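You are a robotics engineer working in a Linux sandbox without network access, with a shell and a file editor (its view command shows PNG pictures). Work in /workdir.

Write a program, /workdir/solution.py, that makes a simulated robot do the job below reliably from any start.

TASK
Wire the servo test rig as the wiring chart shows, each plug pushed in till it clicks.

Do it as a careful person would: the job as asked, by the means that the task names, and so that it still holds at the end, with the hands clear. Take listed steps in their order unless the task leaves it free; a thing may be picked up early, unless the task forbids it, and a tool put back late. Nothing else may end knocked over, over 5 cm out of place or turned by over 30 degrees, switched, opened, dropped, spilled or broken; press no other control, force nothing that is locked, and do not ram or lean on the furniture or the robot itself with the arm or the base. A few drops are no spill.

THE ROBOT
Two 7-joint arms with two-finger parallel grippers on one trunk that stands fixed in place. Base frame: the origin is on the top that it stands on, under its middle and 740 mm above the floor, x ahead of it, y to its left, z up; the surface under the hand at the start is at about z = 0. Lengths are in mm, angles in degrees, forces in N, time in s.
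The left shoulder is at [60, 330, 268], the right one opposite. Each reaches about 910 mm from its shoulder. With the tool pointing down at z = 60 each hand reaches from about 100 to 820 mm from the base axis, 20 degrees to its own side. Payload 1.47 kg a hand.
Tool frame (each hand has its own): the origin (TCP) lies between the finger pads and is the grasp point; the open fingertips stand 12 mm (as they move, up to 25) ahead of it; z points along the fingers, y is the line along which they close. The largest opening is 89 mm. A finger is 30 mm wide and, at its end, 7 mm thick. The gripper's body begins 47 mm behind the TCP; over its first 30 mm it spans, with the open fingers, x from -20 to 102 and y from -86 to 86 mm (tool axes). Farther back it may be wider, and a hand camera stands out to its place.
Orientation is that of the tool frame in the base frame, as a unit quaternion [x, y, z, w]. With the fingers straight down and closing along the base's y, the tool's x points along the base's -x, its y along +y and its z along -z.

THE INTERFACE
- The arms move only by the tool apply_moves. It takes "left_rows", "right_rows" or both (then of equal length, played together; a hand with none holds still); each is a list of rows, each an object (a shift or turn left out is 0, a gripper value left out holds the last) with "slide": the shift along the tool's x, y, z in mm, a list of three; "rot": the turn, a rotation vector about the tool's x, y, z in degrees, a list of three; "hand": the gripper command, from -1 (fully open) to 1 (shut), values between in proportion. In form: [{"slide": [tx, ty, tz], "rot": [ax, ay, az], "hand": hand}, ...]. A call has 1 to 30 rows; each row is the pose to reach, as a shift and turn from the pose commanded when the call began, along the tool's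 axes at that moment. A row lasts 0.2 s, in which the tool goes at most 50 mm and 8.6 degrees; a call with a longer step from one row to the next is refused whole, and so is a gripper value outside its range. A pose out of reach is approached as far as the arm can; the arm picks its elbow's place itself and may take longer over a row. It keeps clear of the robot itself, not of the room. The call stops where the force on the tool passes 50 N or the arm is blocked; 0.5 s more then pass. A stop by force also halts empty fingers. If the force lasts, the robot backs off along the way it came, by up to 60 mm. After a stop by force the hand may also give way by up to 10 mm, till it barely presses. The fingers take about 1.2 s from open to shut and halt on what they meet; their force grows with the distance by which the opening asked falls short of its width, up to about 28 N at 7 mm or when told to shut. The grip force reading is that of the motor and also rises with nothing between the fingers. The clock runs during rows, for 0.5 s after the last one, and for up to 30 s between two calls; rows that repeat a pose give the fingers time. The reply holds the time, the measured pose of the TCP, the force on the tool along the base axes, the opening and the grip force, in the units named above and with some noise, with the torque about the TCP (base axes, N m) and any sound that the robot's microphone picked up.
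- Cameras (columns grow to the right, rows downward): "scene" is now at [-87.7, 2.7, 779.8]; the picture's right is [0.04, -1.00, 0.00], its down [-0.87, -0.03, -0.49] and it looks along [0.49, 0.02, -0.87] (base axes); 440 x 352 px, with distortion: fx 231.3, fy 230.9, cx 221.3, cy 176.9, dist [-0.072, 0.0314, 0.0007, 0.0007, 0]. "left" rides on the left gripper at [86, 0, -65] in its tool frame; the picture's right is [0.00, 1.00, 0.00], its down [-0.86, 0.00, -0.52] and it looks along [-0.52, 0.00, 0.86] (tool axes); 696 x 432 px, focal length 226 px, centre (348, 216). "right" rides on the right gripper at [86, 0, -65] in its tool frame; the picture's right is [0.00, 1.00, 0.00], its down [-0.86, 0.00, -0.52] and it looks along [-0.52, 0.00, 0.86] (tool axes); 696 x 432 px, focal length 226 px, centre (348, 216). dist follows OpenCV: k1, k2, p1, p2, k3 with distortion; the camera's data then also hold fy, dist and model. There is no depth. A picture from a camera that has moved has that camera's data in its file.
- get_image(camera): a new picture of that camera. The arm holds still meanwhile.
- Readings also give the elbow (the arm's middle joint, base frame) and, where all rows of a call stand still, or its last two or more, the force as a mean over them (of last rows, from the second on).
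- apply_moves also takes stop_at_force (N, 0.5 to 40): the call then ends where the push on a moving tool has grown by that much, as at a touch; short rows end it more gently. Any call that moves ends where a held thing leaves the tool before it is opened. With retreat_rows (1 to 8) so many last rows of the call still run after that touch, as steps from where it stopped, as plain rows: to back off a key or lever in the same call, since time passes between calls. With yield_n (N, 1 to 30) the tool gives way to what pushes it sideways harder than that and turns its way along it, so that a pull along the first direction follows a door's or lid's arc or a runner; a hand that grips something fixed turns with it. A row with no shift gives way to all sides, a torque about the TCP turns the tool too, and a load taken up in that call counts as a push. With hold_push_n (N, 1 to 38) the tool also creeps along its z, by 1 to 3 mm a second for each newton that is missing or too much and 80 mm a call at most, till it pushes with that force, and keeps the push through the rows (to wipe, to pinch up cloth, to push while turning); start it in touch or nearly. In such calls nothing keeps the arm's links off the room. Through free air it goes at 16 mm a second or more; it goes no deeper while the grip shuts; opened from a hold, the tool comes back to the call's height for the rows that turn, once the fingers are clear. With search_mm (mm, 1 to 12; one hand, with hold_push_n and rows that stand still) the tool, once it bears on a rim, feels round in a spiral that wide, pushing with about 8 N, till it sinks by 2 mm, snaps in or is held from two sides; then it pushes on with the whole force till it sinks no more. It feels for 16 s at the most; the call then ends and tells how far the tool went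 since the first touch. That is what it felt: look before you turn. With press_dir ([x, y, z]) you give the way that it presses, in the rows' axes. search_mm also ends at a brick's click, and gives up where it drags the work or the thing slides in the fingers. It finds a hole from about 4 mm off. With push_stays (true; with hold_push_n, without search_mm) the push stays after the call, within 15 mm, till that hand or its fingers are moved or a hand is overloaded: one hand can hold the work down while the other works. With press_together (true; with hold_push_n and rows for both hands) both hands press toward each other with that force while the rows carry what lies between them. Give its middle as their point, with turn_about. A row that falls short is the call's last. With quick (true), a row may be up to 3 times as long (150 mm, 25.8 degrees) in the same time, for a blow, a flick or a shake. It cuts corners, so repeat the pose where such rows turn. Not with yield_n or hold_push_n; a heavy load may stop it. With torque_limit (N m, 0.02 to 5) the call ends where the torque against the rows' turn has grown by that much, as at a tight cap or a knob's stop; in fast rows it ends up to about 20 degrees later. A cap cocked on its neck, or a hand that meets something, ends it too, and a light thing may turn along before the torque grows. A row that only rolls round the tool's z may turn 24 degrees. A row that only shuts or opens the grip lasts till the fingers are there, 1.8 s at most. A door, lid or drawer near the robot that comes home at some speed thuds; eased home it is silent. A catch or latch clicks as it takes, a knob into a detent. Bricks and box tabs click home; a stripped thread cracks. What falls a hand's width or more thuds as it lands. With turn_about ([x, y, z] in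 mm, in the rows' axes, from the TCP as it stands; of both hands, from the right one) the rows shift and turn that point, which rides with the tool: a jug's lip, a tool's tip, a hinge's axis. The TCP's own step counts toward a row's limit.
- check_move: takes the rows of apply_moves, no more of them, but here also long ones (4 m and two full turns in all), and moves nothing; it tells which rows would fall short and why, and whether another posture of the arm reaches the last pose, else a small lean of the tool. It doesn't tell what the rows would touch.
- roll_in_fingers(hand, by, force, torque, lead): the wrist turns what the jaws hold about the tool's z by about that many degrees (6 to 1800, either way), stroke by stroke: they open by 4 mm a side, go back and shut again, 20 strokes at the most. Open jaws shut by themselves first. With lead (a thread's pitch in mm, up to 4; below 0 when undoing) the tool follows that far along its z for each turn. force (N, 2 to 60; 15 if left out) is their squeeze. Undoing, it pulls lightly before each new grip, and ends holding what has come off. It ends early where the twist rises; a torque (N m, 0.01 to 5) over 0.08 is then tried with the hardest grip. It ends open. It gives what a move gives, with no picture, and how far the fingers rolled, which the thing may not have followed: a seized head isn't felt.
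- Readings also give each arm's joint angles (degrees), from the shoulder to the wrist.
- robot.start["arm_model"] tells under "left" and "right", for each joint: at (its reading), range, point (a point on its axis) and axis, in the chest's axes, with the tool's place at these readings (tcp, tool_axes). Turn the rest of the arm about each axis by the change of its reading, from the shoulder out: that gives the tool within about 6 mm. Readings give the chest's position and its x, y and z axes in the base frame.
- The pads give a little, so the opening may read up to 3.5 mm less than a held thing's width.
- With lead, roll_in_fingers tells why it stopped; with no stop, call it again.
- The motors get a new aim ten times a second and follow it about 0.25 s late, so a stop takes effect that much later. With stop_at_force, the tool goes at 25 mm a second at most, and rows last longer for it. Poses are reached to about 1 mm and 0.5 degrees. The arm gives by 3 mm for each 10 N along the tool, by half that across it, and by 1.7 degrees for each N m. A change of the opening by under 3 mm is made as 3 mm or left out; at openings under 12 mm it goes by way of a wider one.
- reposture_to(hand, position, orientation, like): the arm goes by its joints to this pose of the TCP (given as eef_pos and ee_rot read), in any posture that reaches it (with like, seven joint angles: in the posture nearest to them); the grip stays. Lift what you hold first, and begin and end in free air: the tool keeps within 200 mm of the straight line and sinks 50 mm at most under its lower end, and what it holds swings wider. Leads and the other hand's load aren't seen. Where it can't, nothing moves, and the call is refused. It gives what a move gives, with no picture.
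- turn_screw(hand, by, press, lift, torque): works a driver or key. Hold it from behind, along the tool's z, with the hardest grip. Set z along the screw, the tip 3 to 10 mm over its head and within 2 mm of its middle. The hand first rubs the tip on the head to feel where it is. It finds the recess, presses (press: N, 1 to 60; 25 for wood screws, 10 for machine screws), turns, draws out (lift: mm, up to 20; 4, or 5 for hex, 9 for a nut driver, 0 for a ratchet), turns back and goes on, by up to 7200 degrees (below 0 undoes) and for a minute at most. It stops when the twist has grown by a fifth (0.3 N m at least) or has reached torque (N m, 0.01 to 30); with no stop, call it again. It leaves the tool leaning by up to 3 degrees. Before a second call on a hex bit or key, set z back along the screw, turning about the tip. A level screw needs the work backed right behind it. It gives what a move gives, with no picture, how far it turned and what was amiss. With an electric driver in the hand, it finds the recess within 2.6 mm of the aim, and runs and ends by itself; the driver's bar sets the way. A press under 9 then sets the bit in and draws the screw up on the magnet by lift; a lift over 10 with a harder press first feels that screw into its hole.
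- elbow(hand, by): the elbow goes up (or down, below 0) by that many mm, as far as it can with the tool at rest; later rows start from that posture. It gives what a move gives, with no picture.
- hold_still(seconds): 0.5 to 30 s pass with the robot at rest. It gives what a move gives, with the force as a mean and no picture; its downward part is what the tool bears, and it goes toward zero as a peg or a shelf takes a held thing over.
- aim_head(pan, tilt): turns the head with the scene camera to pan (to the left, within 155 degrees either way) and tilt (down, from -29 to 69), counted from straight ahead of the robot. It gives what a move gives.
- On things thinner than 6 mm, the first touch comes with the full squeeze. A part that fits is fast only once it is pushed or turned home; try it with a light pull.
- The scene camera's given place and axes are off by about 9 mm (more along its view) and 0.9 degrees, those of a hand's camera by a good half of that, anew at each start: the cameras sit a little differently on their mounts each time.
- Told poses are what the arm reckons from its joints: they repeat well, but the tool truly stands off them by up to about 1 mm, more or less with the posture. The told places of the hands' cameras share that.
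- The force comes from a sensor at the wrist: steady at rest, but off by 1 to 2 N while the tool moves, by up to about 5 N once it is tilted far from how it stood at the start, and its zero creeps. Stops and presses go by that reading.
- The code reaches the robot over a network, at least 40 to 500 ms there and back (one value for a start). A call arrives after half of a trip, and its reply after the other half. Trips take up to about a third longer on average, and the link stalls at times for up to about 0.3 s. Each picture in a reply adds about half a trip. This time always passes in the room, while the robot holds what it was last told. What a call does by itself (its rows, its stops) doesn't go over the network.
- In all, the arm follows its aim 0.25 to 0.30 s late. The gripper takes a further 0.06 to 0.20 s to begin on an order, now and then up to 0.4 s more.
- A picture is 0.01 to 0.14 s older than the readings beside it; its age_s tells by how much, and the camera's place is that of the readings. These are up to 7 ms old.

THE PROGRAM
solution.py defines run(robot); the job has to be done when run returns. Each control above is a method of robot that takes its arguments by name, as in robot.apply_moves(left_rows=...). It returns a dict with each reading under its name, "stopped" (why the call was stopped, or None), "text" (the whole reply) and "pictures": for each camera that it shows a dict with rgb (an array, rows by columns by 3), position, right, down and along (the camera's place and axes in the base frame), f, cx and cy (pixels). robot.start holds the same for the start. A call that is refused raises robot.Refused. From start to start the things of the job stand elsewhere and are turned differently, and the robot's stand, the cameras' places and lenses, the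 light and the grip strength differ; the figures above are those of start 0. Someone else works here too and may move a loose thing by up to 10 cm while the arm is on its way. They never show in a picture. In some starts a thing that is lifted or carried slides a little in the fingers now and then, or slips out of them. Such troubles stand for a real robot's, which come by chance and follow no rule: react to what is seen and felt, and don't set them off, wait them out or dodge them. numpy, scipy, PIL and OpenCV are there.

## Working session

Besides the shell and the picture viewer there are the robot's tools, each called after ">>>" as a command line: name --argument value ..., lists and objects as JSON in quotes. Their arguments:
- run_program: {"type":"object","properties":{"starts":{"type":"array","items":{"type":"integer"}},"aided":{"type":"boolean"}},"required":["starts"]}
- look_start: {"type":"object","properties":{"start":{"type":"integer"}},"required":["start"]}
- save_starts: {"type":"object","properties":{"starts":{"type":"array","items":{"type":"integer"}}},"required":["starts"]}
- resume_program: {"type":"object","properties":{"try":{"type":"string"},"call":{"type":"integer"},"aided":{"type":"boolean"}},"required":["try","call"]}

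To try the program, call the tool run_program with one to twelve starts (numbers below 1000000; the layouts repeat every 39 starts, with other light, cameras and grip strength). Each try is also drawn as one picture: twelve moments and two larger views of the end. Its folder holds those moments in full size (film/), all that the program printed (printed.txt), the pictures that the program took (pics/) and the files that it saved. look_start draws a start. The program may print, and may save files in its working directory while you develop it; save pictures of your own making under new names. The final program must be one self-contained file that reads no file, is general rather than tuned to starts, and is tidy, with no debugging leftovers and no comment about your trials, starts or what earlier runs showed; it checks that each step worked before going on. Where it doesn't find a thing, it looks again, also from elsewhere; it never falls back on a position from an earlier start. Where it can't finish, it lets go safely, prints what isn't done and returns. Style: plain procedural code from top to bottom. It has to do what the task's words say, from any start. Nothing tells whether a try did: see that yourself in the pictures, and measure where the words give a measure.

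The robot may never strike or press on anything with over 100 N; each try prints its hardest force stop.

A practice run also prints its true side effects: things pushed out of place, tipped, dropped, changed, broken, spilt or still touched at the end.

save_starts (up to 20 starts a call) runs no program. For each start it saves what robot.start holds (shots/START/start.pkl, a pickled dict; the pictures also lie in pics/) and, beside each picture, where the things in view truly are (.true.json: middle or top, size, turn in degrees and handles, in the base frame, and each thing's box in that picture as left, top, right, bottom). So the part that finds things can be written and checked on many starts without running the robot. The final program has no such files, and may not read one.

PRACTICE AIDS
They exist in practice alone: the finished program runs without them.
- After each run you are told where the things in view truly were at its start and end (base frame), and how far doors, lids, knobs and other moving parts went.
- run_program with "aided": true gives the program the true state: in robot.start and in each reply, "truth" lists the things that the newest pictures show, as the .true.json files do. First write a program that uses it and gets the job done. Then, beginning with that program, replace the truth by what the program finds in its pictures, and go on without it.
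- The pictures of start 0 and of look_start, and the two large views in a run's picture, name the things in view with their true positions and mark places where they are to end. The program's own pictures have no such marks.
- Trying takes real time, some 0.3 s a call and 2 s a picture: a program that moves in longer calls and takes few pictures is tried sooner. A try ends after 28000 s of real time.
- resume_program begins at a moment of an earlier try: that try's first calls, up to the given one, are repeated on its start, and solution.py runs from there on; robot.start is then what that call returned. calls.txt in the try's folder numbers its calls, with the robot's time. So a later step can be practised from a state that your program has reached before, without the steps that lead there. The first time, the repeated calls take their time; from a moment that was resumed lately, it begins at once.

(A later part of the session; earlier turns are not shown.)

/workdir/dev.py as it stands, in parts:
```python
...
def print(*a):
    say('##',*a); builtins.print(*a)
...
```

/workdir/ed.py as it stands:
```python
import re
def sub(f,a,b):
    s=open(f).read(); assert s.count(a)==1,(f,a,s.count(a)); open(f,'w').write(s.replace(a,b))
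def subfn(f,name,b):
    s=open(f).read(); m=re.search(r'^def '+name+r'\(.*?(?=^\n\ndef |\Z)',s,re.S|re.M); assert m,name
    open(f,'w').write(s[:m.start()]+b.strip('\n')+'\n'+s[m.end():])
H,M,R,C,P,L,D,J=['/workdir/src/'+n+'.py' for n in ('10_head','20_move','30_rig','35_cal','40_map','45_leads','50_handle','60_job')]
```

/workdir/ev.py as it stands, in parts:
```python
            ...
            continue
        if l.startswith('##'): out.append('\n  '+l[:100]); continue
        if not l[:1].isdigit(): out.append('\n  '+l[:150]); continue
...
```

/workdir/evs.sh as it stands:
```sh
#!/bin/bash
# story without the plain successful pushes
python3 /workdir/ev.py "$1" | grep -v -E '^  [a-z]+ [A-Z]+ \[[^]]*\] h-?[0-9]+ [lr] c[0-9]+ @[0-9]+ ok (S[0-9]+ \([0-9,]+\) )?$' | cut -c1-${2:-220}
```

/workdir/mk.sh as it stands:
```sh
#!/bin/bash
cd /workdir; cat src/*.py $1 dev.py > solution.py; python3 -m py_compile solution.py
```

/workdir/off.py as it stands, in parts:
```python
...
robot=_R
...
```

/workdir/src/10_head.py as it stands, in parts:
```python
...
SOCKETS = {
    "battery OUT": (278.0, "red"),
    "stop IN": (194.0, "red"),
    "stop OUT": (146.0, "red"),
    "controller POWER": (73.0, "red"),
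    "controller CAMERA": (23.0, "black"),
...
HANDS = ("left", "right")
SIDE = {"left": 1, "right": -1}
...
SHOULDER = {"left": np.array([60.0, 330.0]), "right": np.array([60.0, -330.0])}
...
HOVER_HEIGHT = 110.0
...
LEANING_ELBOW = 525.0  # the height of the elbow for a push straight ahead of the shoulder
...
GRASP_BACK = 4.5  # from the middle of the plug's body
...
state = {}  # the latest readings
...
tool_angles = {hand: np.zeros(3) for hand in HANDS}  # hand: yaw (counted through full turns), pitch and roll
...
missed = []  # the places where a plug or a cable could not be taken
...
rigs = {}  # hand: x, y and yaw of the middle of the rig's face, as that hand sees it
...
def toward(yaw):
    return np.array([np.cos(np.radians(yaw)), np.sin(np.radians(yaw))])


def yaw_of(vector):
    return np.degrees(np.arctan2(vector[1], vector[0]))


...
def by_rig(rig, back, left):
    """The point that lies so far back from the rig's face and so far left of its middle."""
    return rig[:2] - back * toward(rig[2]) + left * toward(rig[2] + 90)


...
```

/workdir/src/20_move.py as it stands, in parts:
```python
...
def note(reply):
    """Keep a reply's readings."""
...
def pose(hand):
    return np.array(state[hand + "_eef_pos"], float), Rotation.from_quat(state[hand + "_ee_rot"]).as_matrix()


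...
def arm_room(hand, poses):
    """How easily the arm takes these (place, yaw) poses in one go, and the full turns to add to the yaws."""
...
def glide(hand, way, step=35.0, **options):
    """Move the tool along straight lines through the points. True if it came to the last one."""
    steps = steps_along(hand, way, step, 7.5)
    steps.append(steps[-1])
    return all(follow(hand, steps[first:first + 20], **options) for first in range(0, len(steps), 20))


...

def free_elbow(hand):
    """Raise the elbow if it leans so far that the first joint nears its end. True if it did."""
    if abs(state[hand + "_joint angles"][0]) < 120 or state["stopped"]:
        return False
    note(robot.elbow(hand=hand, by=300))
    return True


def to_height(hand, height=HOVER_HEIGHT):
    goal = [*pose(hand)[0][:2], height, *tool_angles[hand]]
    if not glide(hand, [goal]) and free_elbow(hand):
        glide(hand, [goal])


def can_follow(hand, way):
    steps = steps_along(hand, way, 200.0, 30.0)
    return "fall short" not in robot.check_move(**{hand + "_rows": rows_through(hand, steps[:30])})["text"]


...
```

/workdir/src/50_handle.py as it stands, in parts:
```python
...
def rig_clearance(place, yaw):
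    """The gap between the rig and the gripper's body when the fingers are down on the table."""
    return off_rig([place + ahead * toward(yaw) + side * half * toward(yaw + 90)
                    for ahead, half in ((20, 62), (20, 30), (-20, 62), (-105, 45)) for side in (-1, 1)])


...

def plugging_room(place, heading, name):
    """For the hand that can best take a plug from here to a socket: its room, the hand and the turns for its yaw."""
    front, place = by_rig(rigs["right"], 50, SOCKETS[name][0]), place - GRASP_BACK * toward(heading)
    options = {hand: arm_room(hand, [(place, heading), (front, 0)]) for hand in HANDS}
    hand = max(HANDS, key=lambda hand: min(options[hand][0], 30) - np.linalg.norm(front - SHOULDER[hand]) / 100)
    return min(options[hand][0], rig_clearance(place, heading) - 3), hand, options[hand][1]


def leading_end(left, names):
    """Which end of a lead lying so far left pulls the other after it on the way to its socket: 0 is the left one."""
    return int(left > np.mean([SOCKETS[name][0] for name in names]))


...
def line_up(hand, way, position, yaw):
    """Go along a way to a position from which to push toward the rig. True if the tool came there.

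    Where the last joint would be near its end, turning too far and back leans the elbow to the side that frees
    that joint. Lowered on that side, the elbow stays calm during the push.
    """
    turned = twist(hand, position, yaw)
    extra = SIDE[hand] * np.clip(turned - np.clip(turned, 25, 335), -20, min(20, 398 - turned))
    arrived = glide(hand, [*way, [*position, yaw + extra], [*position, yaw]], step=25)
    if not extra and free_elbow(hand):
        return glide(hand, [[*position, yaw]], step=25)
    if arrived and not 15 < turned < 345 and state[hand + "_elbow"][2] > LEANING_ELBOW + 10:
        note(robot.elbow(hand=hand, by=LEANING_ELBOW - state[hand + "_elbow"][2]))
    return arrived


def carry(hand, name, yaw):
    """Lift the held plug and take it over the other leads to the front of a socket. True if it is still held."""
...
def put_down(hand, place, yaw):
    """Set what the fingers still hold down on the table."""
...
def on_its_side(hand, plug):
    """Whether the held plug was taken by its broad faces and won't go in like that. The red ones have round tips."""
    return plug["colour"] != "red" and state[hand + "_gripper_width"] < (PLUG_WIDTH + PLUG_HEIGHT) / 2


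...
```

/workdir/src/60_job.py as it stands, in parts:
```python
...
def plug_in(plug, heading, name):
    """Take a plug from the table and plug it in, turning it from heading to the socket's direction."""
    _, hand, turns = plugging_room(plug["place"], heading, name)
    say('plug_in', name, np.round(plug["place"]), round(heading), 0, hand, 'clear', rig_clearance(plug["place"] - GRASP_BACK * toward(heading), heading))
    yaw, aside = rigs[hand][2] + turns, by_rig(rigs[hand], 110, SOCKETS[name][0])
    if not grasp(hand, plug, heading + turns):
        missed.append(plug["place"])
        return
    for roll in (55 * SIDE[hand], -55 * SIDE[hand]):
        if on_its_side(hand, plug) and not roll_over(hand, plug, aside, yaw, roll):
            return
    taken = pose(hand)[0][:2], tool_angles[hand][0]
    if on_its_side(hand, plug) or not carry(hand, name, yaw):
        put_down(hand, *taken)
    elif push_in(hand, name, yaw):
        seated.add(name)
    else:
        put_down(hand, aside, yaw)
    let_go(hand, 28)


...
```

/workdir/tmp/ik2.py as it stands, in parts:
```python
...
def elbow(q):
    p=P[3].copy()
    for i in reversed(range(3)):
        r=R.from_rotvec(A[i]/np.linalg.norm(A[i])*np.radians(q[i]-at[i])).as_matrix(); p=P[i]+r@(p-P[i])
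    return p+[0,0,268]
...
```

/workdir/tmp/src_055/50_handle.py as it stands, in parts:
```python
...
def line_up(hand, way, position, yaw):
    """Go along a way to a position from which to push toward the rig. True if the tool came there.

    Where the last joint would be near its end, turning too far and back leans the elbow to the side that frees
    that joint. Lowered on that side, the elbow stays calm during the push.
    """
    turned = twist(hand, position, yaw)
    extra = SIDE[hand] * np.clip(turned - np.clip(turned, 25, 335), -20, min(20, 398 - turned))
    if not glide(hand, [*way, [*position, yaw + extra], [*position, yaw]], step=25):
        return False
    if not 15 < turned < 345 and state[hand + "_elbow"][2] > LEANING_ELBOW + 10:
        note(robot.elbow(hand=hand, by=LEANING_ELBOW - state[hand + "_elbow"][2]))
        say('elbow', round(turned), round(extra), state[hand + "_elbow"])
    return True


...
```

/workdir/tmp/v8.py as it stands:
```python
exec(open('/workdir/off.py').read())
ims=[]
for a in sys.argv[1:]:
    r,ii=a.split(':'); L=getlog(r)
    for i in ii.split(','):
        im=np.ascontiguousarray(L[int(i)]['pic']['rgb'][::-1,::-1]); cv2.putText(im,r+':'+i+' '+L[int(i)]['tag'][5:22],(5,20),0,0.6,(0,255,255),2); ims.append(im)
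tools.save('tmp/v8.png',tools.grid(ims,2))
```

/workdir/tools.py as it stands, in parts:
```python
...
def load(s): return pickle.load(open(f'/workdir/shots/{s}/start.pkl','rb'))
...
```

```bash
cd /workdir; python3 - <<'E'
exec(open('ed.py').read())
s=open(M).read(); i=s.index('def free_elbow'); j=s.index('def can_follow')
open(M,'w').write(s[:i]+'''def to_height(hand, height=HOVER_HEIGHT):
    glide(hand, [[*pose(hand)[0][:2], height, *tool_angles[hand]]])


'''+s[j:])
sub(D,'''    arrived = glide(hand, [*way, [*position, yaw + extra], [*position, yaw]], step=25)
    if not extra and free_elbow(hand):
        return glide(hand, [[*position, yaw]], step=25)
    if arrived and not 15 < turned < 345 and state[hand + "_elbow"][2] > LEANING_ELBOW + 10:
        note(robot.elbow(hand=hand, by=LEANING_ELBOW - state[hand + "_elbow"][2]))
    return arrived
''','''    if not glide(hand, [*way, [*position, yaw + extra], [*position, yaw]], step=25):
        return False
    if not 15 < turned < 345 and state[hand + "_elbow"][2] > LEANING_ELBOW + 10:
        note(robot.elbow(hand=hand, by=LEANING_ELBOW - state[hand + "_elbow"][2]))
    return abs(state[hand + "_joint angles"][0]) < 170
''')
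sub(D,'''from which to push toward the rig. True if the tool came there.''','''from which to push toward the rig. True if the arm has room to push there.''')
subfn(D,'plugging_room','''def plugging_room(place, heading, name):
    """For the hand that can best take a plug from here to a socket: its room, the hand and the turns for its yaw."""
    front, place = by_rig(rigs["right"], 50, SOCKETS[name][0]), place - GRASP_BACK * toward(heading)
    options = []
    for hand in HANDS:
        room, turns = arm_room(hand, [(place, heading), (front, 0)])
        across = max(0, -SIDE[hand] * yaw_of(front - SHOULDER[hand]) - 44)
        score = min(room, 30) - min(2 * across, max(0, min(room, 30) - 10)) - np.linalg.norm(front - SHOULDER[hand]) / 100
        options.append((score, room, hand, turns))
    _, room, hand, turns = max(options)
    return min(room, rig_clearance(place, heading) - 3), hand, turns
''')
sub(D,'''        score = min(room, 30) - min(2 * across, max(0, min(room, 30) - 10)) - np.linalg.norm(front - SHOULDER[hand]) / 100
''','''        score = min(room, max(10, 30 - 2 * across)) - np.linalg.norm(front - SHOULDER[hand]) / 100
''')
sub(J,'''    if on_its_side(hand, plug) or not carry(hand, name, yaw):
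        put_down(hand, *taken)
''','''    if on_its_side(hand, plug) or not carry(hand, name, yaw):
        missed.append(plug["place"])
        put_down(hand, *taken)
''')
E
awk 'length>120 && !/say\(/ {print FILENAME": "FNR": "length}' src/*.py; ./mk.sh; python3 - <<'E'
import re,glob,pickle
exec(open('/workdir/off.py').read())
# which past plug_in decisions change, and which had joint 1 large
n=0
for d in sorted(glob.glob('/workdir/runs/0[45]*')):
    try: L=pickle.load(open(d+'/log.pkl','rb')); T=open(d+'/log.txt').read()
    except Exception: continue
    if not L or len(L[-1]['rigs'])<2: continue
    rigs.update(L[-1]['rigs'])
    for m in re.finditer(r'plug_in (.*?) \[ *(\S+) +(\S+?) *\] (\S+) 0 (left|right)',T):
        n+=1
        r,h,t=plugging_room(np.array([float(m[2]),float(m[3])]),float(m[4]),m[1])
        f=by_rig(rigs['right'],50,SOCKETS[m[1]][0]); ac=-SIDE[m[5]]*yaw_of(f-SHOULDER[m[5]])
        if h!=m[5] or ac>50: print(d[-4:],m[1],m[2],m[3],m[4],m[5],round(ac),'->',h,round(r))
print(n)
E
```

```text
1116 controller BUS 414. -347. -9 right 50 -> right 46
1117 controller CAMERA 291. -242. -51 right 47 -> left 25
1120 controller CAMERA 340. -210. -14 right 47 -> left 27
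1159 controller CAMERA 344. -215. -21 right 47 -> left 25
2145 controller CAMERA 291. -161. 24 right 50 -> left 21
2184 controller CAMERA 291. -160. 24 right 51 -> left 21
3017 controller CAMERA 226. -98. 68 right 54 -> left 21
3017 controller BUS 397. -365. -21 right 50 -> right 53
3018 controller POWER 259. -45. -76 right 47 -> left 26
3020 controller POWER 243. 52. -89 right 57 -> right 28
3020 controller BUS 406. -346. -1 right 51 -> right 38
416
```

```bash
cd /workdir; python3 - <<'E'
exec(open('ed.py').read())
sub(D,'''        across = max(0, -SIDE[hand] * yaw_of(front - SHOULDER[hand]) - 44)
        score = min(room, max(10, 30 - 2 * across)) - np.linalg.norm(front - SHOULDER[hand]) / 100
''','''        far_across = -SIDE[hand] * yaw_of(front - SHOULDER[hand]) > 52
        score = min(room, 10 if far_across else 30) - np.linalg.norm(front - SHOULDER[hand]) / 100
''')
E
./mk.sh; grep -n -A13 'def plugging_room' solution.py
```

```text
790:def plugging_room(place, heading, name):
791-    """For the hand that can best take a plug from here to a socket: its room, the hand and the turns for its yaw."""
792-    front, place = by_rig(rigs["right"], 50, SOCKETS[name][0]), place - GRASP_BACK * toward(heading)
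793-    options = []
794-    for hand in HANDS:
795-        room, turns = arm_room(hand, [(place, heading), (front, 0)])
796-        far_across = -SIDE[hand] * yaw_of(front - SHOULDER[hand]) > 52
797-        score = min(room, 10 if far_across else 30) - np.linalg.norm(front - SHOULDER[hand]) / 100
798-        options.append((score, room, hand, turns))
799-    _, room, hand, turns = max(options)
800-    return min(room, rig_clearance(place, heading) - 3), hand, turns
801-
802-
803-def leading_end(left, names):
```

>>> run_program --starts '[3023,3024,3025,3026,3027,3028,3029,3030,3031,3032]'

```text
start 3023: the program ran to its end; ended at 1134 s after 626 calls; force stops 0; side effects: none; picture: runs/059_start3023/film.png
truly, at the start (base frame, mm): power lead middle [297.0, 76.0, 5.0]; power plug middle [400.0, 101.0, 7.0], turned -99.0 degrees; power plug middle [387.0, 22.0, 7.0], turned -99.0 degrees; bus lead middle [264.0, 169.0, 3.0]; bus plug middle [357.0, 225.0, 7.0], turned -82.0 degrees; bus plug middle [370.0, 146.0, 7.0], turned -80.0 degrees; camera lead middle [277.0, -264.0, 3.0]; camera plug middle [340.0, -178.0, 7.0], turned -59.0 degrees; camera plug middle [382.0, -247.0, 7.0], turned -59.0 degrees; power lead middle [170.0, 207.0, 4.0]; power plug middle [253.0, 275.0, 7.0], turned -73.0 degrees; power plug middle [276.0, 199.0, 8.0], turned -73.0 degrees; bus lead middle [176.0, 53.0, 3.0]; bus plug middle [285.0, 49.0, 7.0], turned -114.0 degrees; bus plug middle [253.0, -24.0, 7.0], turned -114.0 degrees; wiring chart middle [632.0, 58.0, 133.0], turned -90.0 degrees
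truly, at the end (base frame, mm): power lead middle [333.0, 164.0, 18.0]; power plug middle [429.0, 196.0, 36.0], turned -91.0 degrees; power plug middle [429.0, 123.0, 36.0], turned -90.0 degrees; bus lead middle [334.0, -44.0, 21.0]; bus plug middle [430.0, 23.0, 36.0], turned -90.0 degrees; bus plug middle [430.0, -118.0, 36.0], turned -90.0 degrees; camera lead middle [333.0, 11.0, 18.0]; camera plug middle [428.0, 73.0, 36.0], turned -90.0 degrees; camera plug middle [428.0, -51.0, 36.0], turned -90.0 degrees; power lead middle [332.0, 286.0, 19.0]; power plug middle [429.0, 328.0, 36.0], turned -90.0 degrees; power plug middle [429.0, 244.0, 36.0], turned -90.0 degrees; bus lead middle [332.0, -198.0, 19.0]; bus plug middle [430.0, -162.0, 36.0], turned -90.0 degrees; bus plug middle [430.0, -235.0, 36.0], turned -90.0 degrees; spare wheel middle [360.0, -720.0, 13.0], turned 40.0 degrees
All ten plugs have clicked home.

start 3024: the program ran to its end; ended at 1025 s after 488 calls; force stops 0; side effects: none; picture: runs/059_start3024/film.png
truly, at the start (base frame, mm): power lead middle [281.0, -11.0, 3.0]; power plug middle [368.0, 51.0, 7.0], turned -76.0 degrees; power plug middle [387.0, -27.0, 7.0], turned -76.0 degrees; bus lead middle [287.0, 128.0, 4.0]; bus plug middle [388.0, 170.0, 7.0], turned -88.0 degrees; bus plug middle [388.0, 90.0, 7.0], turned -90.0 degrees; camera lead middle [280.0, -232.0, 3.0]; camera plug middle [386.0, -227.0, 7.0], turned -110.0 degrees; camera plug middle [359.0, -303.0, 7.0], turned -110.0 degrees; power lead middle [283.0, 220.0, 3.0]; power plug middle [347.0, 306.0, 7.0], turned -57.0 degrees; power plug middle [388.0, 239.0, 7.0], turned -59.0 degrees; bus lead middle [291.0, -114.0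, 3.0]; bus plug middle [396.0, -85.0, 7.0], turned -96.0 degrees; bus plug middle [387.0, -164.0, 7.0], turned -96.0 degrees; wiring chart middle [625.0, 0.0, 133.0], turned -90.0 degrees
truly, at the end (base frame, mm): power lead middle [332.0, 110.0, 19.0]; power plug middle [429.0, 146.0, 36.0], turned -91.0 degrees; power plug middle [429.0, 73.0, 36.0], turned -91.0 degrees; bus lead middle [334.0, -97.0, 20.0]; bus plug middle [430.0, -27.0, 36.0], turned -90.0 degrees; bus plug middle [431.0, -168.0, 36.0], turned -90.0 degrees; camera lead middle [333.0, -39.0, 18.0]; camera plug middle [428.0, 23.0, 36.0], turned -89.0 degrees; camera plug middle [428.0, -101.0, 36.0], turned -90.0 degrees; power lead middle [332.0, 236.0, 19.0]; power plug middle [429.0, 278.0, 36.0], turned -90.0 degrees; power plug middle [429.0, 194.0, 36.0], turned -90.0 degrees; bus lead middle [332.0, -248.0, 19.0]; bus plug middle [430.0, -212.0, 36.0], turned -90.0 degrees; bus plug middle [430.0, -285.0, 36.0], turned -90.0 degrees; spare wheel middle [360.0, -770.0, 13.0], turned 40.0 degrees
All ten plugs have clicked home.

start 3025: the program ran to its end; ended at 1307 s after 740 calls; force stops 0; side effects: none; picture: runs/059_start3025/film.png
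truly, at the start (base frame, mm): power lead middle [234.0, 101.0, 4.0]; power plug middle [341.0, 149.0, 7.0], turned -82.0 degrees; power plug middle [322.0, 65.0, 7.0], turned -83.0 degrees; bus lead middle [236.0, 248.0, 3.0]; bus plug middle [338.0, 275.0, 7.0], turned -96.0 degrees; bus plug middle [335.0, 206.0, 7.0], turned -95.0 degrees; camera lead middle [292.0, -159.0, 3.0]; camera plug middle [398.0, -143.0, 7.0], turned -103.0 degrees; camera plug middle [379.0, -221.0, 7.0], turned -103.0 degrees; power lead middle [273.0, 341.0, 3.0]; power plug middle [356.0, 409.0, 7.0], turned -72.0 degrees; power plug middle [380.0, 332.0, 7.0], turned -75.0 degrees; bus lead middle [228.0, 11.0, 4.0]; bus plug middle [325.0, 23.0, 7.0], turned -111.0 degrees; bus plug middle [323.0, -61.0, 7.0], turned -109.0 degrees; wiring chart middle [625.0, 102.0, 133.0], turned -88.0 degrees
truly, at the end (base frame, mm): power lead middle [332.0, 208.0, 19.0]; power plug middle [429.0, 246.0, 36.0], turned -90.0 degrees; power plug middle [429.0, 173.0, 36.0], turned -90.0 degrees; bus lead middle [334.0, 3.0, 21.0]; bus plug middle [430.0, 73.0, 36.0], turned -90.0 degrees; bus plug middle [430.0, -68.0, 36.0], turned -90.0 degrees; camera lead middle [333.0, 61.0, 18.0]; camera plug middle [429.0, 123.0, 36.0], turned -90.0 degrees; camera plug middle [428.0, -1.0, 36.0], turned -90.0 degrees; power lead middle [332.0, 335.0, 19.0]; power plug middle [429.0, 378.0, 36.0], turned -90.0 degrees; power plug middle [429.0, 294.0, 36.0], turned -90.0 degrees; bus lead middle [332.0, -148.0, 19.0]; bus plug middle [430.0, -112.0, 36.0], turned -90.0 degrees; bus plug middle [430.0, -185.0, 36.0], turned -90.0 degrees; spare wheel middle [360.0, -670.0, 13.0], turned 40.0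 degrees
All ten plugs have clicked home.

start 3026: the program ran to its end; ended at 1221 s after 580 calls; force stops 0; side effects: none; picture: runs/059_start3026/film.png
truly, at the start (base frame, mm): power lead middle [241.0, 20.0, 3.0]; power plug middle [342.0, 54.0, 7.0], turned -93.0 degrees; power plug middle [337.0, -26.0, 7.0], turned -93.0 degrees; bus lead middle [266.0, 138.0, 3.0]; bus plug middle [367.0, 178.0, 7.0], turned -90.0 degrees; bus plug middle [367.0, 98.0, 7.0], turned -90.0 degrees; camera lead middle [179.0, -201.0, 3.0]; camera plug middle [272.0, -149.0, 7.0], turned -83.0 degrees; camera plug middle [282.0, -228.0, 7.0], turned -83.0 degrees; power lead middle [186.0, 208.0, 4.0]; power plug middle [291.0, 230.0, 7.0], turned -101.0 degrees; power plug middle [276.0, 150.0, 8.0], turned -100.0 degrees; bus lead middle [287.0, -166.0, 3.0]; bus plug middle [388.0, -126.0, 7.0], turned -90.0 degrees; bus plug middle [388.0, -206.0, 7.0], turned -90.0 degrees; wiring chart middle [625.0, 0.0, 133.0], turned -90.0 degrees
truly, at the end (base frame, mm): power lead middle [331.0, 110.0, 18.0]; power plug middle [429.0, 146.0, 35.0], turned -90.0 degrees; power plug middle [429.0, 73.0, 36.0], turned -90.0 degrees; bus lead middle [334.0, -97.0, 21.0]; bus plug middle [430.0, -27.0, 36.0], turned -90.0 degrees; bus plug middle [430.0, -168.0, 36.0], turned -90.0 degrees; camera lead middle [334.0, -39.0, 18.0]; camera plug middle [429.0, 23.0, 36.0], turned -90.0 degrees; camera plug middle [429.0, -101.0, 36.0], turned -90.0 degrees; power lead middle [331.0, 233.0, 23.0]; power plug middle [429.0, 278.0, 36.0], turned -104.0 degrees; power plug middle [429.0, 194.0, 36.0], turned -90.0 degrees; bus lead middle [332.0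, -247.0, 19.0]; bus plug middle [430.0, -212.0, 36.0], turned -90.0 degrees; bus plug middle [430.0, -285.0, 36.0], turned -90.0 degrees; spare wheel middle [360.0, -770.0, 13.0], turned 40.0 degrees
All ten plugs have clicked home.

start 3027: the program ran to its end; ended at 879 s after 492 calls; force stops 0; side effects: none; picture: runs/059_start3027/film.png
truly, at the start (base frame, mm): power lead middle [250.0, 124.0, 3.0]; power plug middle [357.0, 127.0, 7.0], turned -110.0 degrees; power plug middle [329.0, 52.0, 7.0], turned -110.0 degrees; bus lead middle [296.0, 212.0, 3.0]; bus plug middle [393.0, 261.0, 7.0], turned -85.0 degrees; bus plug middle [400.0, 182.0, 7.0], turned -85.0 degrees; camera lead middle [277.0, -132.0, 3.0]; camera plug middle [383.0, -150.0, 7.0], turned -121.0 degrees; camera plug middle [341.0, -218.0, 7.0], turned -121.0 degrees; power lead middle [288.0, 435.0, 3.0]; power plug middle [394.0, 453.0, 7.0], turned -102.0 degrees; power plug middle [376.0, 375.0, 7.0], turned -102.0 degrees; bus lead middle [283.0, -31.0, 3.0]; bus plug middle [388.0, -7.0, 7.0], turned -99.0 degrees; bus plug middle [376.0, -86.0, 7.0], turned -99.0 degrees; wiring chart middle [625.0, 100.0, 133.0], turned -90.0 degrees
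truly, at the end (base frame, mm): power lead middle [332.0, 210.0, 19.0]; power plug middle [429.0, 246.0, 36.0], turned -90.0 degrees; power plug middle [429.0, 173.0, 36.0], turned -90.0 degrees; bus lead middle [334.0, 2.0, 22.0]; bus plug middle [430.0, 73.0, 36.0], turned -90.0 degrees; bus plug middle [430.0, -68.0, 36.0], turned -89.0 degrees; camera lead middle [333.0, 61.0, 19.0]; camera plug middle [428.0, 123.0, 36.0], turned -90.0 degrees; camera plug middle [428.0, -1.0, 36.0], turned -90.0 degrees; power lead middle [332.0, 336.0, 19.0]; power plug middle [429.0, 378.0, 36.0], turned -90.0 degrees; power plug middle [429.0, 294.0, 36.0], turned -90.0 degrees; bus lead middle [332.0, -150.0, 19.0]; bus plug middle [430.0, -112.0, 36.0], turned -90.0 degrees; bus plug middle [430.0, -185.0, 36.0], turned -90.0 degrees; spare wheel middle [360.0, -670.0, 13.0], turned 40.0 degrees
All ten plugs have clicked home.

start 3028: the program ran to its end; ended at 2283 s after 1137 calls; force stops 0; side effects: none; picture: runs/059_start3028/film.png
truly, at the start (base frame, mm): power lead middle [241.0, 31.0, 3.0]; power plug middle [348.0, 30.0, 7.0], turned -113.0 degrees; power plug middle [317.0, -44.0, 7.0], turned -113.0 degrees; bus lead middle [256.0, 139.0, 3.0]; bus plug middle [357.0, 179.0, 7.0], turned -90.0 degrees; bus plug middle [357.0, 99.0, 7.0], turned -90.0 degrees; camera lead middle [244.0, -198.0, 4.0]; camera plug middle [346.0, -229.0, 7.0], turned -126.0 degrees; camera plug middle [297.0, -291.0, 7.0], turned -131.0 degrees; power lead middle [288.0, 240.0, 3.0]; power plug middle [356.0, 322.0, 7.0], turned -62.0 degrees; power plug middle [394.0, 252.0, 7.0], turned -62.0 degrees; bus lead middle [232.0, -137.0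, 4.0]; bus plug middle [329.0, -91.0, 7.0], turned -85.0 degrees; bus plug middle [336.0, -169.0, 7.0], turned -88.0 degrees; wiring chart middle [626.0, -5.0, 133.0], turned -92.0 degrees
truly, at the end (base frame, mm): power lead middle [332.0, 110.0, 19.0]; power plug middle [429.0, 146.0, 36.0], turned -90.0 degrees; power plug middle [429.0, 73.0, 36.0], turned -90.0 degrees; bus lead middle [334.0, -97.0, 20.0]; bus plug middle [430.0, -27.0, 36.0], turned -90.0 degrees; bus plug middle [430.0, -168.0, 36.0], turned -90.0 degrees; camera lead middle [334.0, -40.0, 22.0]; camera plug middle [428.0, -101.0, 36.0], turned 90.0 degrees; camera plug middle [428.0, 23.0, 36.0], turned 90.0 degrees; power lead middle [332.0, 236.0, 19.0]; power plug middle [429.0, 278.0, 36.0], turned -90.0 degrees; power plug middle [429.0, 194.0, 36.0], turned -90.0 degrees; bus lead middle [237.0, -579.0, 4.0]; bus plug middle [302.0, -518.0, 10.0], turned -86.0 degrees; bus plug middle [359.0, -585.0, 7.0], turned -77.0 degrees; spare wheel middle [360.0, -770.0, 13.0], turned 40.0 degrees
No click at shoulder IN; backing off.
No click at shoulder IN; backing off.
No click at shoulder IN; backing off.
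No click at shoulder IN; backing off.
No click at shoulder OUT; backing off.
No click at shoulder OUT; backing off.
No click at shoulder OUT; backing off.
No click at shoulder OUT; backing off.
No click at shoulder OUT; backing off.
No click at shoulder OUT; backing off.
No click at shoulder OUT; backing off.
No click at shoulder OUT; backing off.
No click at shoulder OUT; backing off.
No click at shoulder OUT; backing off.
No click at shoulder OUT; backing off.
No click at shoulder OUT; backing off.
No click at shoulder OUT; backing off.
No click at shoulder OUT; backing off.
No click at shoulder OUT; backing off.
No click at shoulder OUT; backing off.
No click at shoulder OUT; backing off.
No click at shoulder OUT; backing off.
No click at shoulder OUT; backing off.
No click at shoulder OUT; backing off.
No click at shoulder OUT; backing off.
No click at shoulder OUT; backing off.
No click at shoulder OUT; backing off.
No click at shoulder OUT; backing off.
No click at shoulder OUT; backing off.
No click at shoulder OUT; backing off.
No click at shoulder OUT; backing off.
No click at shoulder OUT; backing off.
No click at shoulder OUT; backing off.
No click at shoulder OUT; backing off.
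No click at shoulder OUT; backing off.
No click at shoulder OUT; backing off.
Stopped: no plug goes into elbow IN or shoulder OUT
Not plugged: shoulder OUT, elbow IN

start 3029: the program ran to its end; ended at 949 s after 499 calls; force stops 0; side effects: none; picture: runs/059_start3029/film.png
truly, at the start (base frame, mm): power lead middle [249.0, 74.0, 4.0]; power plug middle [353.0, 84.0, 7.0], turned -111.0 degrees; power plug middle [334.0, 5.0, 7.0], turned -109.0 degrees; bus lead middle [246.0, 160.0, 3.0]; bus plug middle [337.0, 225.0, 7.0], turned -74.0 degrees; bus plug middle [350.0, 148.0, 7.0], turned -72.0 degrees; camera lead middle [193.0, -184.0, 3.0]; camera plug middle [298.0, -168.0, 7.0], turned -103.0 degrees; camera plug middle [279.0, -246.0, 7.0], turned -104.0 degrees; power lead middle [258.0, 332.0, 3.0]; power plug middle [355.0, 377.0, 7.0], turned -88.0 degrees; power plug middle [359.0, 297.0, 7.0], turned -88.0 degrees; bus lead middle [276.0, -107.0, 3.0]; bus plug middle [371.0, -53.0, 7.0], turned -82.0 degrees; bus plug middle [382.0, -132.0, 7.0], turned -82.0 degrees; wiring chart middle [625.0, 50.0, 133.0], turned -90.0 degrees
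truly, at the end (base frame, mm): power lead middle [332.0, 160.0, 19.0]; power plug middle [429.0, 196.0, 36.0], turned -90.0 degrees; power plug middle [429.0, 123.0, 36.0], turned -90.0 degrees; bus lead middle [334.0, -47.0, 21.0]; bus plug middle [430.0, 23.0, 36.0], turned -90.0 degrees; bus plug middle [430.0, -118.0, 36.0], turned -90.0 degrees; camera lead middle [333.0, 10.0, 19.0]; camera plug middle [429.0, 73.0, 36.0], turned -90.0 degrees; camera plug middle [428.0, -51.0, 36.0], turned -89.0 degrees; power lead middle [332.0, 286.0, 19.0]; power plug middle [429.0, 328.0, 36.0], turned -90.0 degrees; power plug middle [429.0, 244.0, 36.0], turned -90.0 degrees; bus lead middle [332.0, -198.0, 19.0]; bus plug middle [430.0, -162.0, 36.0], turned -90.0 degrees; bus plug middle [431.0, -235.0, 36.0], turned -90.0 degrees; spare wheel middle [360.0, -720.0, 13.0], turned 40.0 degrees
All ten plugs have clicked home.

start 3030: the program ran to its end; ended at 864 s after 487 calls; force stops 0; side effects: none; picture: runs/059_start3030/film.png
truly, at the start (base frame, mm): power lead middle [263.0, -38.0, 3.0]; power plug middle [365.0, -5.0, 7.0], turned -94.0 degrees; power plug middle [359.0, -84.0, 7.0], turned -94.0 degrees; bus lead middle [262.0, 62.0, 3.0]; bus plug middle [349.0, 127.0, 7.0], turned -75.0 degrees; bus plug middle [370.0, 49.0, 7.0], turned -75.0 degrees; camera lead middle [289.0, -377.0, 3.0]; camera plug middle [354.0, -293.0, 7.0], turned -60.0 degrees; camera plug middle [395.0, -362.0, 7.0], turned -60.0 degrees; power lead middle [259.0, 215.0, 3.0]; power plug middle [340.0, 285.0, 7.0], turned -71.0 degrees; power plug middle [366.0, 209.0, 7.0], turned -71.0 degrees; bus lead middle [298.0, -160.0, 3.0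]; bus plug middle [399.0, -121.0, 7.0], turned -91.0 degrees; bus plug middle [399.0, -201.0, 7.0], turned -91.0 degrees; wiring chart middle [624.0, -52.0, 133.0], turned -91.0 degrees
truly, at the end (base frame, mm): power lead middle [332.0, 60.0, 19.0]; power plug middle [429.0, 96.0, 36.0], turned -90.0 degrees; power plug middle [429.0, 23.0, 36.0], turned -90.0 degrees; bus lead middle [334.0, -146.0, 20.0]; bus plug middle [430.0, -77.0, 36.0], turned -90.0 degrees; bus plug middle [430.0, -218.0, 36.0], turned -90.0 degrees; camera lead middle [333.0, -89.0, 18.0]; camera plug middle [428.0, -27.0, 36.0], turned -90.0 degrees; camera plug middle [429.0, -151.0, 36.0], turned -90.0 degrees; power lead middle [332.0, 186.0, 19.0]; power plug middle [429.0, 228.0, 36.0], turned -90.0 degrees; power plug middle [429.0, 144.0, 36.0], turned -90.0 degrees; bus lead middle [332.0, -298.0, 19.0]; bus plug middle [430.0, -262.0, 36.0], turned -90.0 degrees; bus plug middle [430.0, -335.0, 36.0], turned -90.0 degrees; spare wheel middle [360.0, -820.0, 13.0], turned 40.0 degrees
All ten plugs have clicked home.

start 3031: the program ran to its end; ended at 2728 s after 1067 calls; force stops 1, the hardest at 50 N; side effects: none; picture: runs/059_start3031/film.png
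truly, at the start (base frame, mm): power lead middle [242.0, 10.0, 3.0]; power plug middle [345.0, 37.0, 7.0], turned -97.0 degrees; power plug middle [335.0, -42.0, 7.0], turned -97.0 degrees; bus lead middle [267.0, 134.0, 3.0]; bus plug middle [371.0, 163.0, 7.0], turned -97.0 degrees; bus plug middle [362.0, 83.0, 7.0], turned -97.0 degrees; camera lead middle [268.0, -216.0, 4.0]; camera plug middle [376.0, -220.0, 8.0], turned -110.0 degrees; camera plug middle [342.0, -291.0, 7.0], turned -115.0 degrees; power lead middle [214.0, 237.0, 3.0]; power plug middle [311.0, 283.0, 7.0], turned -87.0 degrees; power plug middle [315.0, 203.0, 7.0], turned -87.0 degrees; bus lead middle [288.0, -156.0, 4.0]; bus plug middle [375.0, -86.0, 7.0], turned -70.0 degrees; bus plug middle [391.0, -159.0, 7.0], turned -69.0 degrees; wiring chart middle [625.0, 0.0, 133.0], turned -90.0 degrees
truly, at the end (base frame, mm): power lead middle [331.0, 110.0, 20.0]; power plug middle [428.0, 146.0, 37.0], turned -90.0 degrees; power plug middle [429.0, 73.0, 36.0], turned -90.0 degrees; bus lead middle [334.0, -97.0, 21.0]; bus plug middle [430.0, -27.0, 36.0], turned -90.0 degrees; bus plug middle [430.0, -168.0, 36.0], turned -90.0 degrees; camera lead middle [333.0, -40.0, 18.0]; camera plug middle [428.0, 23.0, 36.0], turned -89.0 degrees; camera plug middle [428.0, -101.0, 36.0], turned -90.0 degrees; power lead middle [332.0, 236.0, 19.0]; power plug middle [429.0, 278.0, 36.0], turned -90.0 degrees; power plug middle [429.0, 194.0, 36.0], turned -90.0 degrees; bus lead middle [235.0, -582.0, 4.0]; bus plug middle [300.0, -522.0, 11.0], turned -89.0 degrees; bus plug middle [356.0, -587.0, 7.0], turned -68.0 degrees; spare wheel middle [360.0, -770.0, 13.0], turned 40.0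 degrees
No click at shoulder OUT; backing off.
No click at shoulder OUT; backing off.
No click at shoulder OUT; backing off.
No click at shoulder OUT; backing off.
No click at shoulder OUT; backing off.
No click at shoulder OUT; backing off.
No click at shoulder OUT; backing off.
No click at shoulder OUT; backing off.
No click at shoulder OUT; backing off.
No click at shoulder OUT; backing off.
No click at shoulder OUT; backing off.
No click at shoulder OUT; backing off.
No click at shoulder OUT; backing off.
No click at shoulder OUT; backing off.
No click at shoulder OUT; backing off.
No click at shoulder OUT; backing off.
No click at shoulder OUT; backing off.
No click at shoulder OUT; backing off.
No click at shoulder OUT; backing off.
No click at shoulder OUT; backing off.
No click at shoulder OUT; backing off.
No click at shoulder OUT; backing off.
No click at shoulder OUT; backing off.
No click at shoulder OUT; backing off.
No click at shoulder OUT; backing off.
No click at shoulder OUT; backing off.
No click at shoulder OUT; backing off.
No click at shoulder OUT; backing off.
No click at shoulder OUT; backing off.
No click at shoulder OUT; backing off.
No click at shoulder OUT; backing off.
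No click at shoulder OUT; backing off.
No click at shoulder OUT; backing off.
No click at shoulder OUT; backing off.
No click at shoulder OUT; backing off.
No click at shoulder OUT; backing off.
Stopped: no plug goes into elbow IN or shoulder OUT
Not plugged: shoulder OUT, elbow IN

start 3032: the program ran to its end; ended at 939 s after 485 calls; force stops 0; side effects: none; picture: runs/059_start3032/film.png
truly, at the start (base frame, mm): power lead middle [273.0, 9.0, 3.0]; power plug middle [370.0, 54.0, 7.0], turned -87.0 degrees; power plug middle [374.0, -26.0, 7.0], turned -87.0 degrees; bus lead middle [192.0, 42.0, 4.0]; bus plug middle [291.0, 87.0, 7.0], turned -88.0 degrees; bus plug middle [295.0, 7.0, 7.0], turned -87.0 degrees; camera lead middle [303.0, -244.0, 4.0]; camera plug middle [407.0, -217.0, 8.0], turned -96.0 degrees; camera plug middle [396.0, -291.0, 7.0], turned -94.0 degrees; power lead middle [280.0, 265.0, 3.0]; power plug middle [386.0, 280.0, 7.0], turned -104.0 degrees; power plug middle [367.0, 203.0, 7.0], turned -104.0 degrees; bus lead middle [297.0, -186.0, 4.0]; bus plug middle [357.0, -97.0, 7.0], turned -56.0 degrees; bus plug middle [403.0, -163.0, 7.0], turned -57.0 degrees; wiring chart middle [626.0, 2.0, 133.0], turned -91.0 degrees
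truly, at the end (base frame, mm): power lead middle [332.0, 110.0, 19.0]; power plug middle [429.0, 146.0, 36.0], turned -90.0 degrees; power plug middle [429.0, 73.0, 36.0], turned -90.0 degrees; bus lead middle [334.0, -97.0, 20.0]; bus plug middle [430.0, -27.0, 36.0], turned -90.0 degrees; bus plug middle [430.0, -168.0, 36.0], turned -90.0 degrees; camera lead middle [333.0, -39.0, 18.0]; camera plug middle [428.0, 23.0, 36.0], turned -90.0 degrees; camera plug middle [429.0, -101.0, 36.0], turned -90.0 degrees; power lead middle [332.0, 236.0, 19.0]; power plug middle [429.0, 278.0, 36.0], turned -90.0 degrees; power plug middle [429.0, 194.0, 36.0], turned -90.0 degrees; bus lead middle [332.0, -248.0, 19.0]; bus plug middle [430.0, -212.0, 36.0], turned -90.0 degrees; bus plug middle [430.0, -285.0, 36.0], turned -90.0 degrees; spare wheel middle [360.0, -770.0, 13.0], turned 40.0 degrees
All ten plugs have clicked home.
```

```bash
cd /workdir; sed -i "s/        if l.startswith('##'): out.append/        if l.startswith('## No click'): continue\n        if l.startswith('##'): out.append/" ev.py; ./evs.sh '059_start3028' 200 | head -32;  ./evs.sh '059_start3031' 200 | head -24; ./evs.sh '059_start3025' 200
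```

```text
== 059_start3028
S19 (5,5) 
  pinch yellow 53 right -1 [ 172 -142] -93 [ 243 -614] -98 @24 S26 (5,23) 
  pinch yellow 16 right 0 [195 135] -270 [ 247 -496] -275 @31 close 1.12 [ 3.4 -0. 3. ] S33 (5,9) 
  pinch black 43 right -6 [ 236 -454] -36 [ 165 -145] -110 @58 gapsNone,None@60 S61 (3,7) 
  shoulder IN [ 332 -322] h-74 r c46 @78 push#439[5.3,0.7,3.6] push#442[5.1,0.0,4.0] push#445[3.6,-0.4,2.6] push#448[6.3,-0.1,4.7] gaps-0.5,None@80 
  pinch yellow 47 right 0 [ 260 -430] -81 [ 247 -571] -105 @89 gapsNone,None@91 S92 (1,2) 
  shoulder OUT [ 405 -566] h-16 r c176 @97 push#563[13.9,0.5,0.8] push#566[13.2,0.4,-9.2] push#569[0.0,0.3,1.0] push#572[0.1,-2.2,9.1] 
   !#576 follow<glide<put_down<plug_in r 334.2 -212.5 35.2 yaw 0 F0.3 -0.1 2.4 ['stopped in row 4 (right hand): the force on the tool changed by as much as was asked'] gapsNone,None@99 S100 (1,1) 
  shoulder OUT [ 333 -209] h13 r c80 @105 push#621[5.3,-0.3,-3.3] push#624[4.9,0.7,-6.0] push#627[5.2,0.7,-2.7] push#630[5.1,0.6,-7.7] gapsNone,None@107 S108 (1,1) 
  pinch yellow -5 right -16 [ 234 -234] -163 [ 192 -541] -145 @113 ELBOW#681 ELBOW#682 gapsNone,None@115 S116 (1,2) 
  shoulder OUT [ 293 -514] h7 r c141 @121 push#726[3.8,1.4,-7.3] push#729[5.3,1.8,-6.7] push#732[9.1,0.6,-2.7] push#735[5.4,1.3,-7.3] gapsNone,None@123 S124 (1,2) 
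  shoulder OUT [ 338 -213] h4 r c84 @129 push#784[4.8,0.9,-5.1] push#787[4.6,0.5,-7.1] push#790[3.2,1.7,-6.5] push#793[4.9,0.1,-7.8] gapsNone,None@131 S132 (1,2) 
  shoulder OUT [ 338 -213] h4 r c84 @137 push#842[9.1,0.7,-1.7] push#845[4.1,0.4,-3.3] push#848[10.9,0.5,0.7] push#851[5.0,0.1,-6.6] gapsNone,None@139 S140 (1,1) 
  pinch yellow -2 right -15 [ 229 -225] -154 [ 195 -544] -142 @145 ELBOW#902 ELBOW#903 gapsNone,None@147 S148 (1,3) 
  shoulder OUT [ 301 -515] h4 r c135 @153 push#947[5.3,1.2,-4.5] push#950[0.1,-1.1,0.1] push#953[9.3,1.2,-1.8] push#956[5.1,1.6,-7.2] gapsNone,None@155 S156 (1,2) 
  shoulder OUT [ 337 -213] h4 r c85 @161 push#1005[5.7,0.4,-2.7] push#1008[5.3,0.1,-5.5] push#1011[5.6,1.2,-3.2] push#1014[4.9,0.7,-7.0] gapsNone,None@163 S164 (1,2) 
  shoulder OUT [ 337 -214] h2 r c88 @169 push#1063[4.7,1.1,-6.3] push#1066[5.0,1.4,-7.3] push#1069[9.0,1.3,-3.8] push#1072[0.1,-0.4,0.9] gapsNone,None@171 S172 (1,2) 
  pinch yellow -2 right -15 [ 229 -224] -150 [ 195 -544] -142 @177 ELBOW#1123 ELBOW#1124 gapsNone,None@179 
  ## Stopped: no plug goes into elbow IN or shoulder OUT 
  ## Not plugged: shoulder OUT, elbow IN
== 059_start3031
S19 (5,20) 
  pinch yellow 50 right 6 [ 249 -201] -32 [ 223 -622] -80 @24 S26 (5,24) 
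  pinch yellow 53 right 0 [207 139] -99 [ 248 -480] -95 @31 S33 (5,26) 
  shoulder OUT [ 389 -600] h-18 r c208 @78 push#435[12.9,0.2,0.5] push#438[15.0,0.7,-12.9] push#441[0.1,-0.8,0.2] LIMIT#444 push#444[-0.2,-9.4,3.1] 
   !#448 follow<glide<put_down<plug_in r 334.0 -212.4 35.0 yaw 0 F-0.1 -1.5 2.2 ['stopped in row 4 (right hand): the force on the tool changed by as much as was asked'] gapsNone,None@80 S81 (1,7) 
  shoulder OUT [ 336 -208] h14 r c76 @86 push#493[0.2,1.4,2.7] push#496[0.1,0.7,-0.2] push#499[5.0,0.6,-6.7] push#502[4.6,0.9,-8.2] gapsNone,None@88 S89 (1,6) 
  shoulder OUT [ 338 -210] h11 r c77 @94 push#551[0.3,3.8,2.1] push#554[0.1,0.0,0.7] push#557[0.4,4.1,1.8] push#560[0.1,0.4,0.5] gapsNone,None@96 S97 (1,7) 
  pinch yellow -4 right -16 [ 235 -230] -165 [ 193 -540] -145 @102 ELBOW#611 ELBOW#612 gapsNone,None@104 S105 (1,17) 
  shoulder OUT [ 295 -511] h5 r c138 @110 push#656[4.2,1.4,-6.4] push#659[5.2,0.2,-7.7] push#662[4.6,-0.2,-6.4] push#665[0.0,0.6,1.0] gapsNone,None@112 S113 (1,6) 
  shoulder OUT [ 338 -211] h2 r c87 @118 push#714[4.3,0.5,-7.4] push#717[5.2,1.3,-7.2] push#720[9.0,0.2,-2.8] push#723[5.0,0.3,-7.8] gapsNone,None@120 S121 (1,6) 
  shoulder OUT [ 338 -213] h4 r c84 @126 push#772[5.1,0.1,-5.7] push#775[5.2,0.8,-8.0] push#778[8.7,-0.3,-5.3] push#781[0.1,-0.5,0.4] gapsNone,None@128 S129 (1,7) 
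  pinch yellow -1 right -15 [ 229 -223] -155 [ 196 -543] -142 @134 ELBOW#832 ELBOW#833 gapsNone,None@136 S137 (1,17) 
  shoulder OUT [ 300 -520] h-1 r c142 @142 push#877[4.6,1.0,-6.2] push#880[0.3,3.4,1.3] push#883[9.0,1.0,-2.6] push#886[0.1,0.9,1.1] gapsNone,None@144 S145 (1,7) 
  shoulder OUT [ 338 -213] h2 r c86 @150 push#935[0.2,-0.5,0.8] push#938[5.0,0.2,-7.9] push#941[0.4,0.8,1.4] push#944[0.1,-0.2,0.7] gapsNone,None@152 S153 (1,7) 
  shoulder OUT [ 339 -213] h2 r c86 @158 push#993[0.2,4.3,5.5] push#996[4.8,0.0,-7.9] push#999[0.2,-8.9,-2.7] push#1002[0.1,-0.7,0.3] gapsNone,None@160 S161 (1,7) 
  pinch yellow -1 right -15 [ 229 -222] -151 [ 196 -543] -142 @166 ELBOW#1053 ELBOW#1054 gapsNone,None@168 
  ## Stopped: no plug goes into elbow IN or shoulder OUT 
  ## Not plugged: shoulder OUT, elbow IN
== 059_start3025
S19 (5,6) 
  pinch yellow 53 right 0 [170 18] -93 [ 249 -515] -95 @24 S26 (5,16) S32 (5,18) S38 (5,15) S44 (5,17) 
  pull_out [333. 206.] camera USB 60 left S51 (5,19) 
  pinch yellow 45 right -2 [179 56] -94 [ 256 -376] -100 @56 S58 (5,17) 
  pinch red 54 left 0 [240 -40] 186 [188 120] 85 @73 gapsNone,None@75 S76 (4,17) 
  controller BUS [ 408 -335] h-1 r c58 @101 gapsNone,None@103 S104 (2,20) 
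  pinch yellow 45 right 0 [ 282 -380] -44 [ 264 -380] -95 @109 gapsNone,None@111 S112 (2,17) 
  ## All ten plugs have clicked home.
```

```bash
cd /workdir; (awk '$1>=555 && $1<=573' runs/059_start3028/log.txt; awk '$1>=429 && $1<=439' runs/059_start3031/log.txt) | cut -c1-260 | sed 's/follow<glide<//; s/<plug_in<first_end//; s/<plug_in//'; python3 tmp/v8.py 059_start3028:98,106,122 059_start3031:79
```

```text
555 fingers<grasp r 400.6 -565.0 110.7 yaw -15 F -0.4 0.2 0.1 w 28.4 0.0 j 57 -88 -165 t 962.2  
557 look<grasp PIC 98 right
558 lower<grasp r 401.9 -565.0 79.7 yaw -19 F -0.2 0.7 0.1 w 28.4 0.1 j 63 -96 -160 t 965.3  
559 lower<grasp r 402.1 -564.2 30.1 yaw -19 F -0.1 -0.1 0.1 w 28.4 0.0 j 72 -109 -156 t 968.0  
560 fingers<grasp r 402.1 -564.3 30.1 yaw -19 F -0.1 0.1 0.1 w 16.8 28.1 j 72 -109 -156 t 969.5  
561 line_up<carry r 381.9 -213.5 86.1 yaw 0 F -0.3 0.2 -0.1 w 16.8 27.8 j 84 -67 -137 t 974.1  
562 push_in r 404.9 -213.5 56.3 yaw 0 pitch 5.0 F 0.0 0.2 -0.4 w 16.8 27.8 j 94 -79 -141 t 975.7  
563 press<push_in r 426.8 -213.0 56.3 yaw 0 pitch -3.8 F -2.8 1.4 -0.4 w 16.8 27.9 j 127 -111 -146 t 982.6  ['[13.9, 0.5, 0.8]', 'sank']
564 push_in r 404.6 -213.1 56.3 yaw 0 pitch -3.8 F 0.0 0.5 -0.1 w 16.8 27.7 j 117 -100 -150 t 984.1  
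565 push_in r 403.5 -213.1 53.8 yaw 0 pitch 11.9 F -0.1 0.3 -0.2 w 16.8 27.9 j 80 -65 -131 t 985.9  
566 press<push_in r 427.1 -213.3 42.5 yaw 0 pitch 3.1 F -1.5 0.6 -0.2 w 16.8 28.4 j 80 -60 -173 t 991.9  ['[13.2, 0.4, -9.2]', 'sank']
567 push_in r 405.1 -212.6 42.0 yaw 0 pitch 3.1 F 0.5 0.5 0.2 w 16.8 28.0 j 85 -65 -163 t 993.3  
568 push_in r 407.0 -213.3 57.4 yaw 0 pitch 1.3 F -0.5 0.2 -0.4 w 16.8 28.2 j 83 -65 -158 t 994.9  
569 press<push_in r 425.2 -213.8 57.1 yaw 0 F -9.7 1.2 0.9 w 16.8 27.9 j 78 -60 -167 t 1013.4  ['[0.0, 0.3, 1.0]']
570 push_in r 408.1 -213.8 58.2 yaw 0 pitch 0.9 F 0.2 0.7 -0.6 w 16.8 28.2 j 79 -61 -159 t 1014.8  
571 push_in r 400.9 -213.7 51.5 yaw 0 pitch 18.2 F -0.3 0.3 0.1 w 17.2 27.9 j 57 -46 -115 t 1016.6  
572 press<push_in r 421.6 -216.1 60.6 yaw 1 pitch 17.5 F -9.8 7.0 -0.2 w 17.2 27.8 j 58 -44 -122 t 1031.4  ['[0.1, -2.2, 9.1]']
573 push_in r 403.8 -218.8 61.1 yaw 0 pitch 17.9 F -0.3 0.4 -0.1 w 17.2 28.2 j 56 -42 -115 t 1032.8  
429 lower<grasp r 385.7 -598.9 79.7 yaw -18 F -0.4 -1.1 -0.2 w 28.4 0.1 j 60 -97 -164 t 910.4  
430 lower<grasp r 385.3 -599.2 30.2 yaw -18 F -0.3 -1.1 0.1 w 28.4 0.0 j 67 -108 -160 t 913.5  
431 fingers<grasp r 385.4 -599.2 30.3 yaw -18 F -0.3 -1.1 -0.3 w 16.7 28.0 j 68 -108 -160 t 915.3  
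432 line_up<carry r 383.6 -212.5 85.3 yaw 0 F -0.5 -1.0 -0.5 w 16.7 27.9 j 86 -70 -135 t 920.3  
433 line_up<carry r 382.9 -211.6 85.4 yaw 0 F -0.2 -1.2 -0.2 w 16.7 28.0 j 86 -69 -135 t 921.5  
434 push_in r 405.8 -212.8 56.1 yaw 0 pitch 5.0 F -0.5 -1.0 0.0 w 16.7 28.1 j 98 -83 -138 t 923.4  
435 press<push_in r 426.0 -212.1 56.5 yaw 0 pitch -4.5 F -1.5 -0.7 0.2 w 16.7 27.6 j 124 -108 -144 t 930.1  ['[12.9, 0.2, 0.5]', 'sank']
436 push_in r 404.2 -211.7 56.1 yaw 0 pitch -4.5 F 0.1 -1.5 -0.2 w 16.7 27.6 j 116 -100 -146 t 931.9  
437 push_in r 402.9 -212.6 54.1 yaw 0 pitch 11.9 F -0.5 -1.3 -0.1 w 16.7 27.4 j 82 -68 -130 t 934.0  
438 press<push_in r 426.0 -212.0 39.5 yaw 0 pitch 3.1 F -1.8 -1.0 0.0 w 17.3 27.6 j 78 -58 -175 t 942.1  ['[15.0, 0.7, -12.9]', 'sank']
439 push_in r 404.0 -212.0 40.0 yaw 0 pitch 3.0 F 0.0 -1.1 0.7 w 17.3 27.9 j 83 -63 -165 t 943.8  
```

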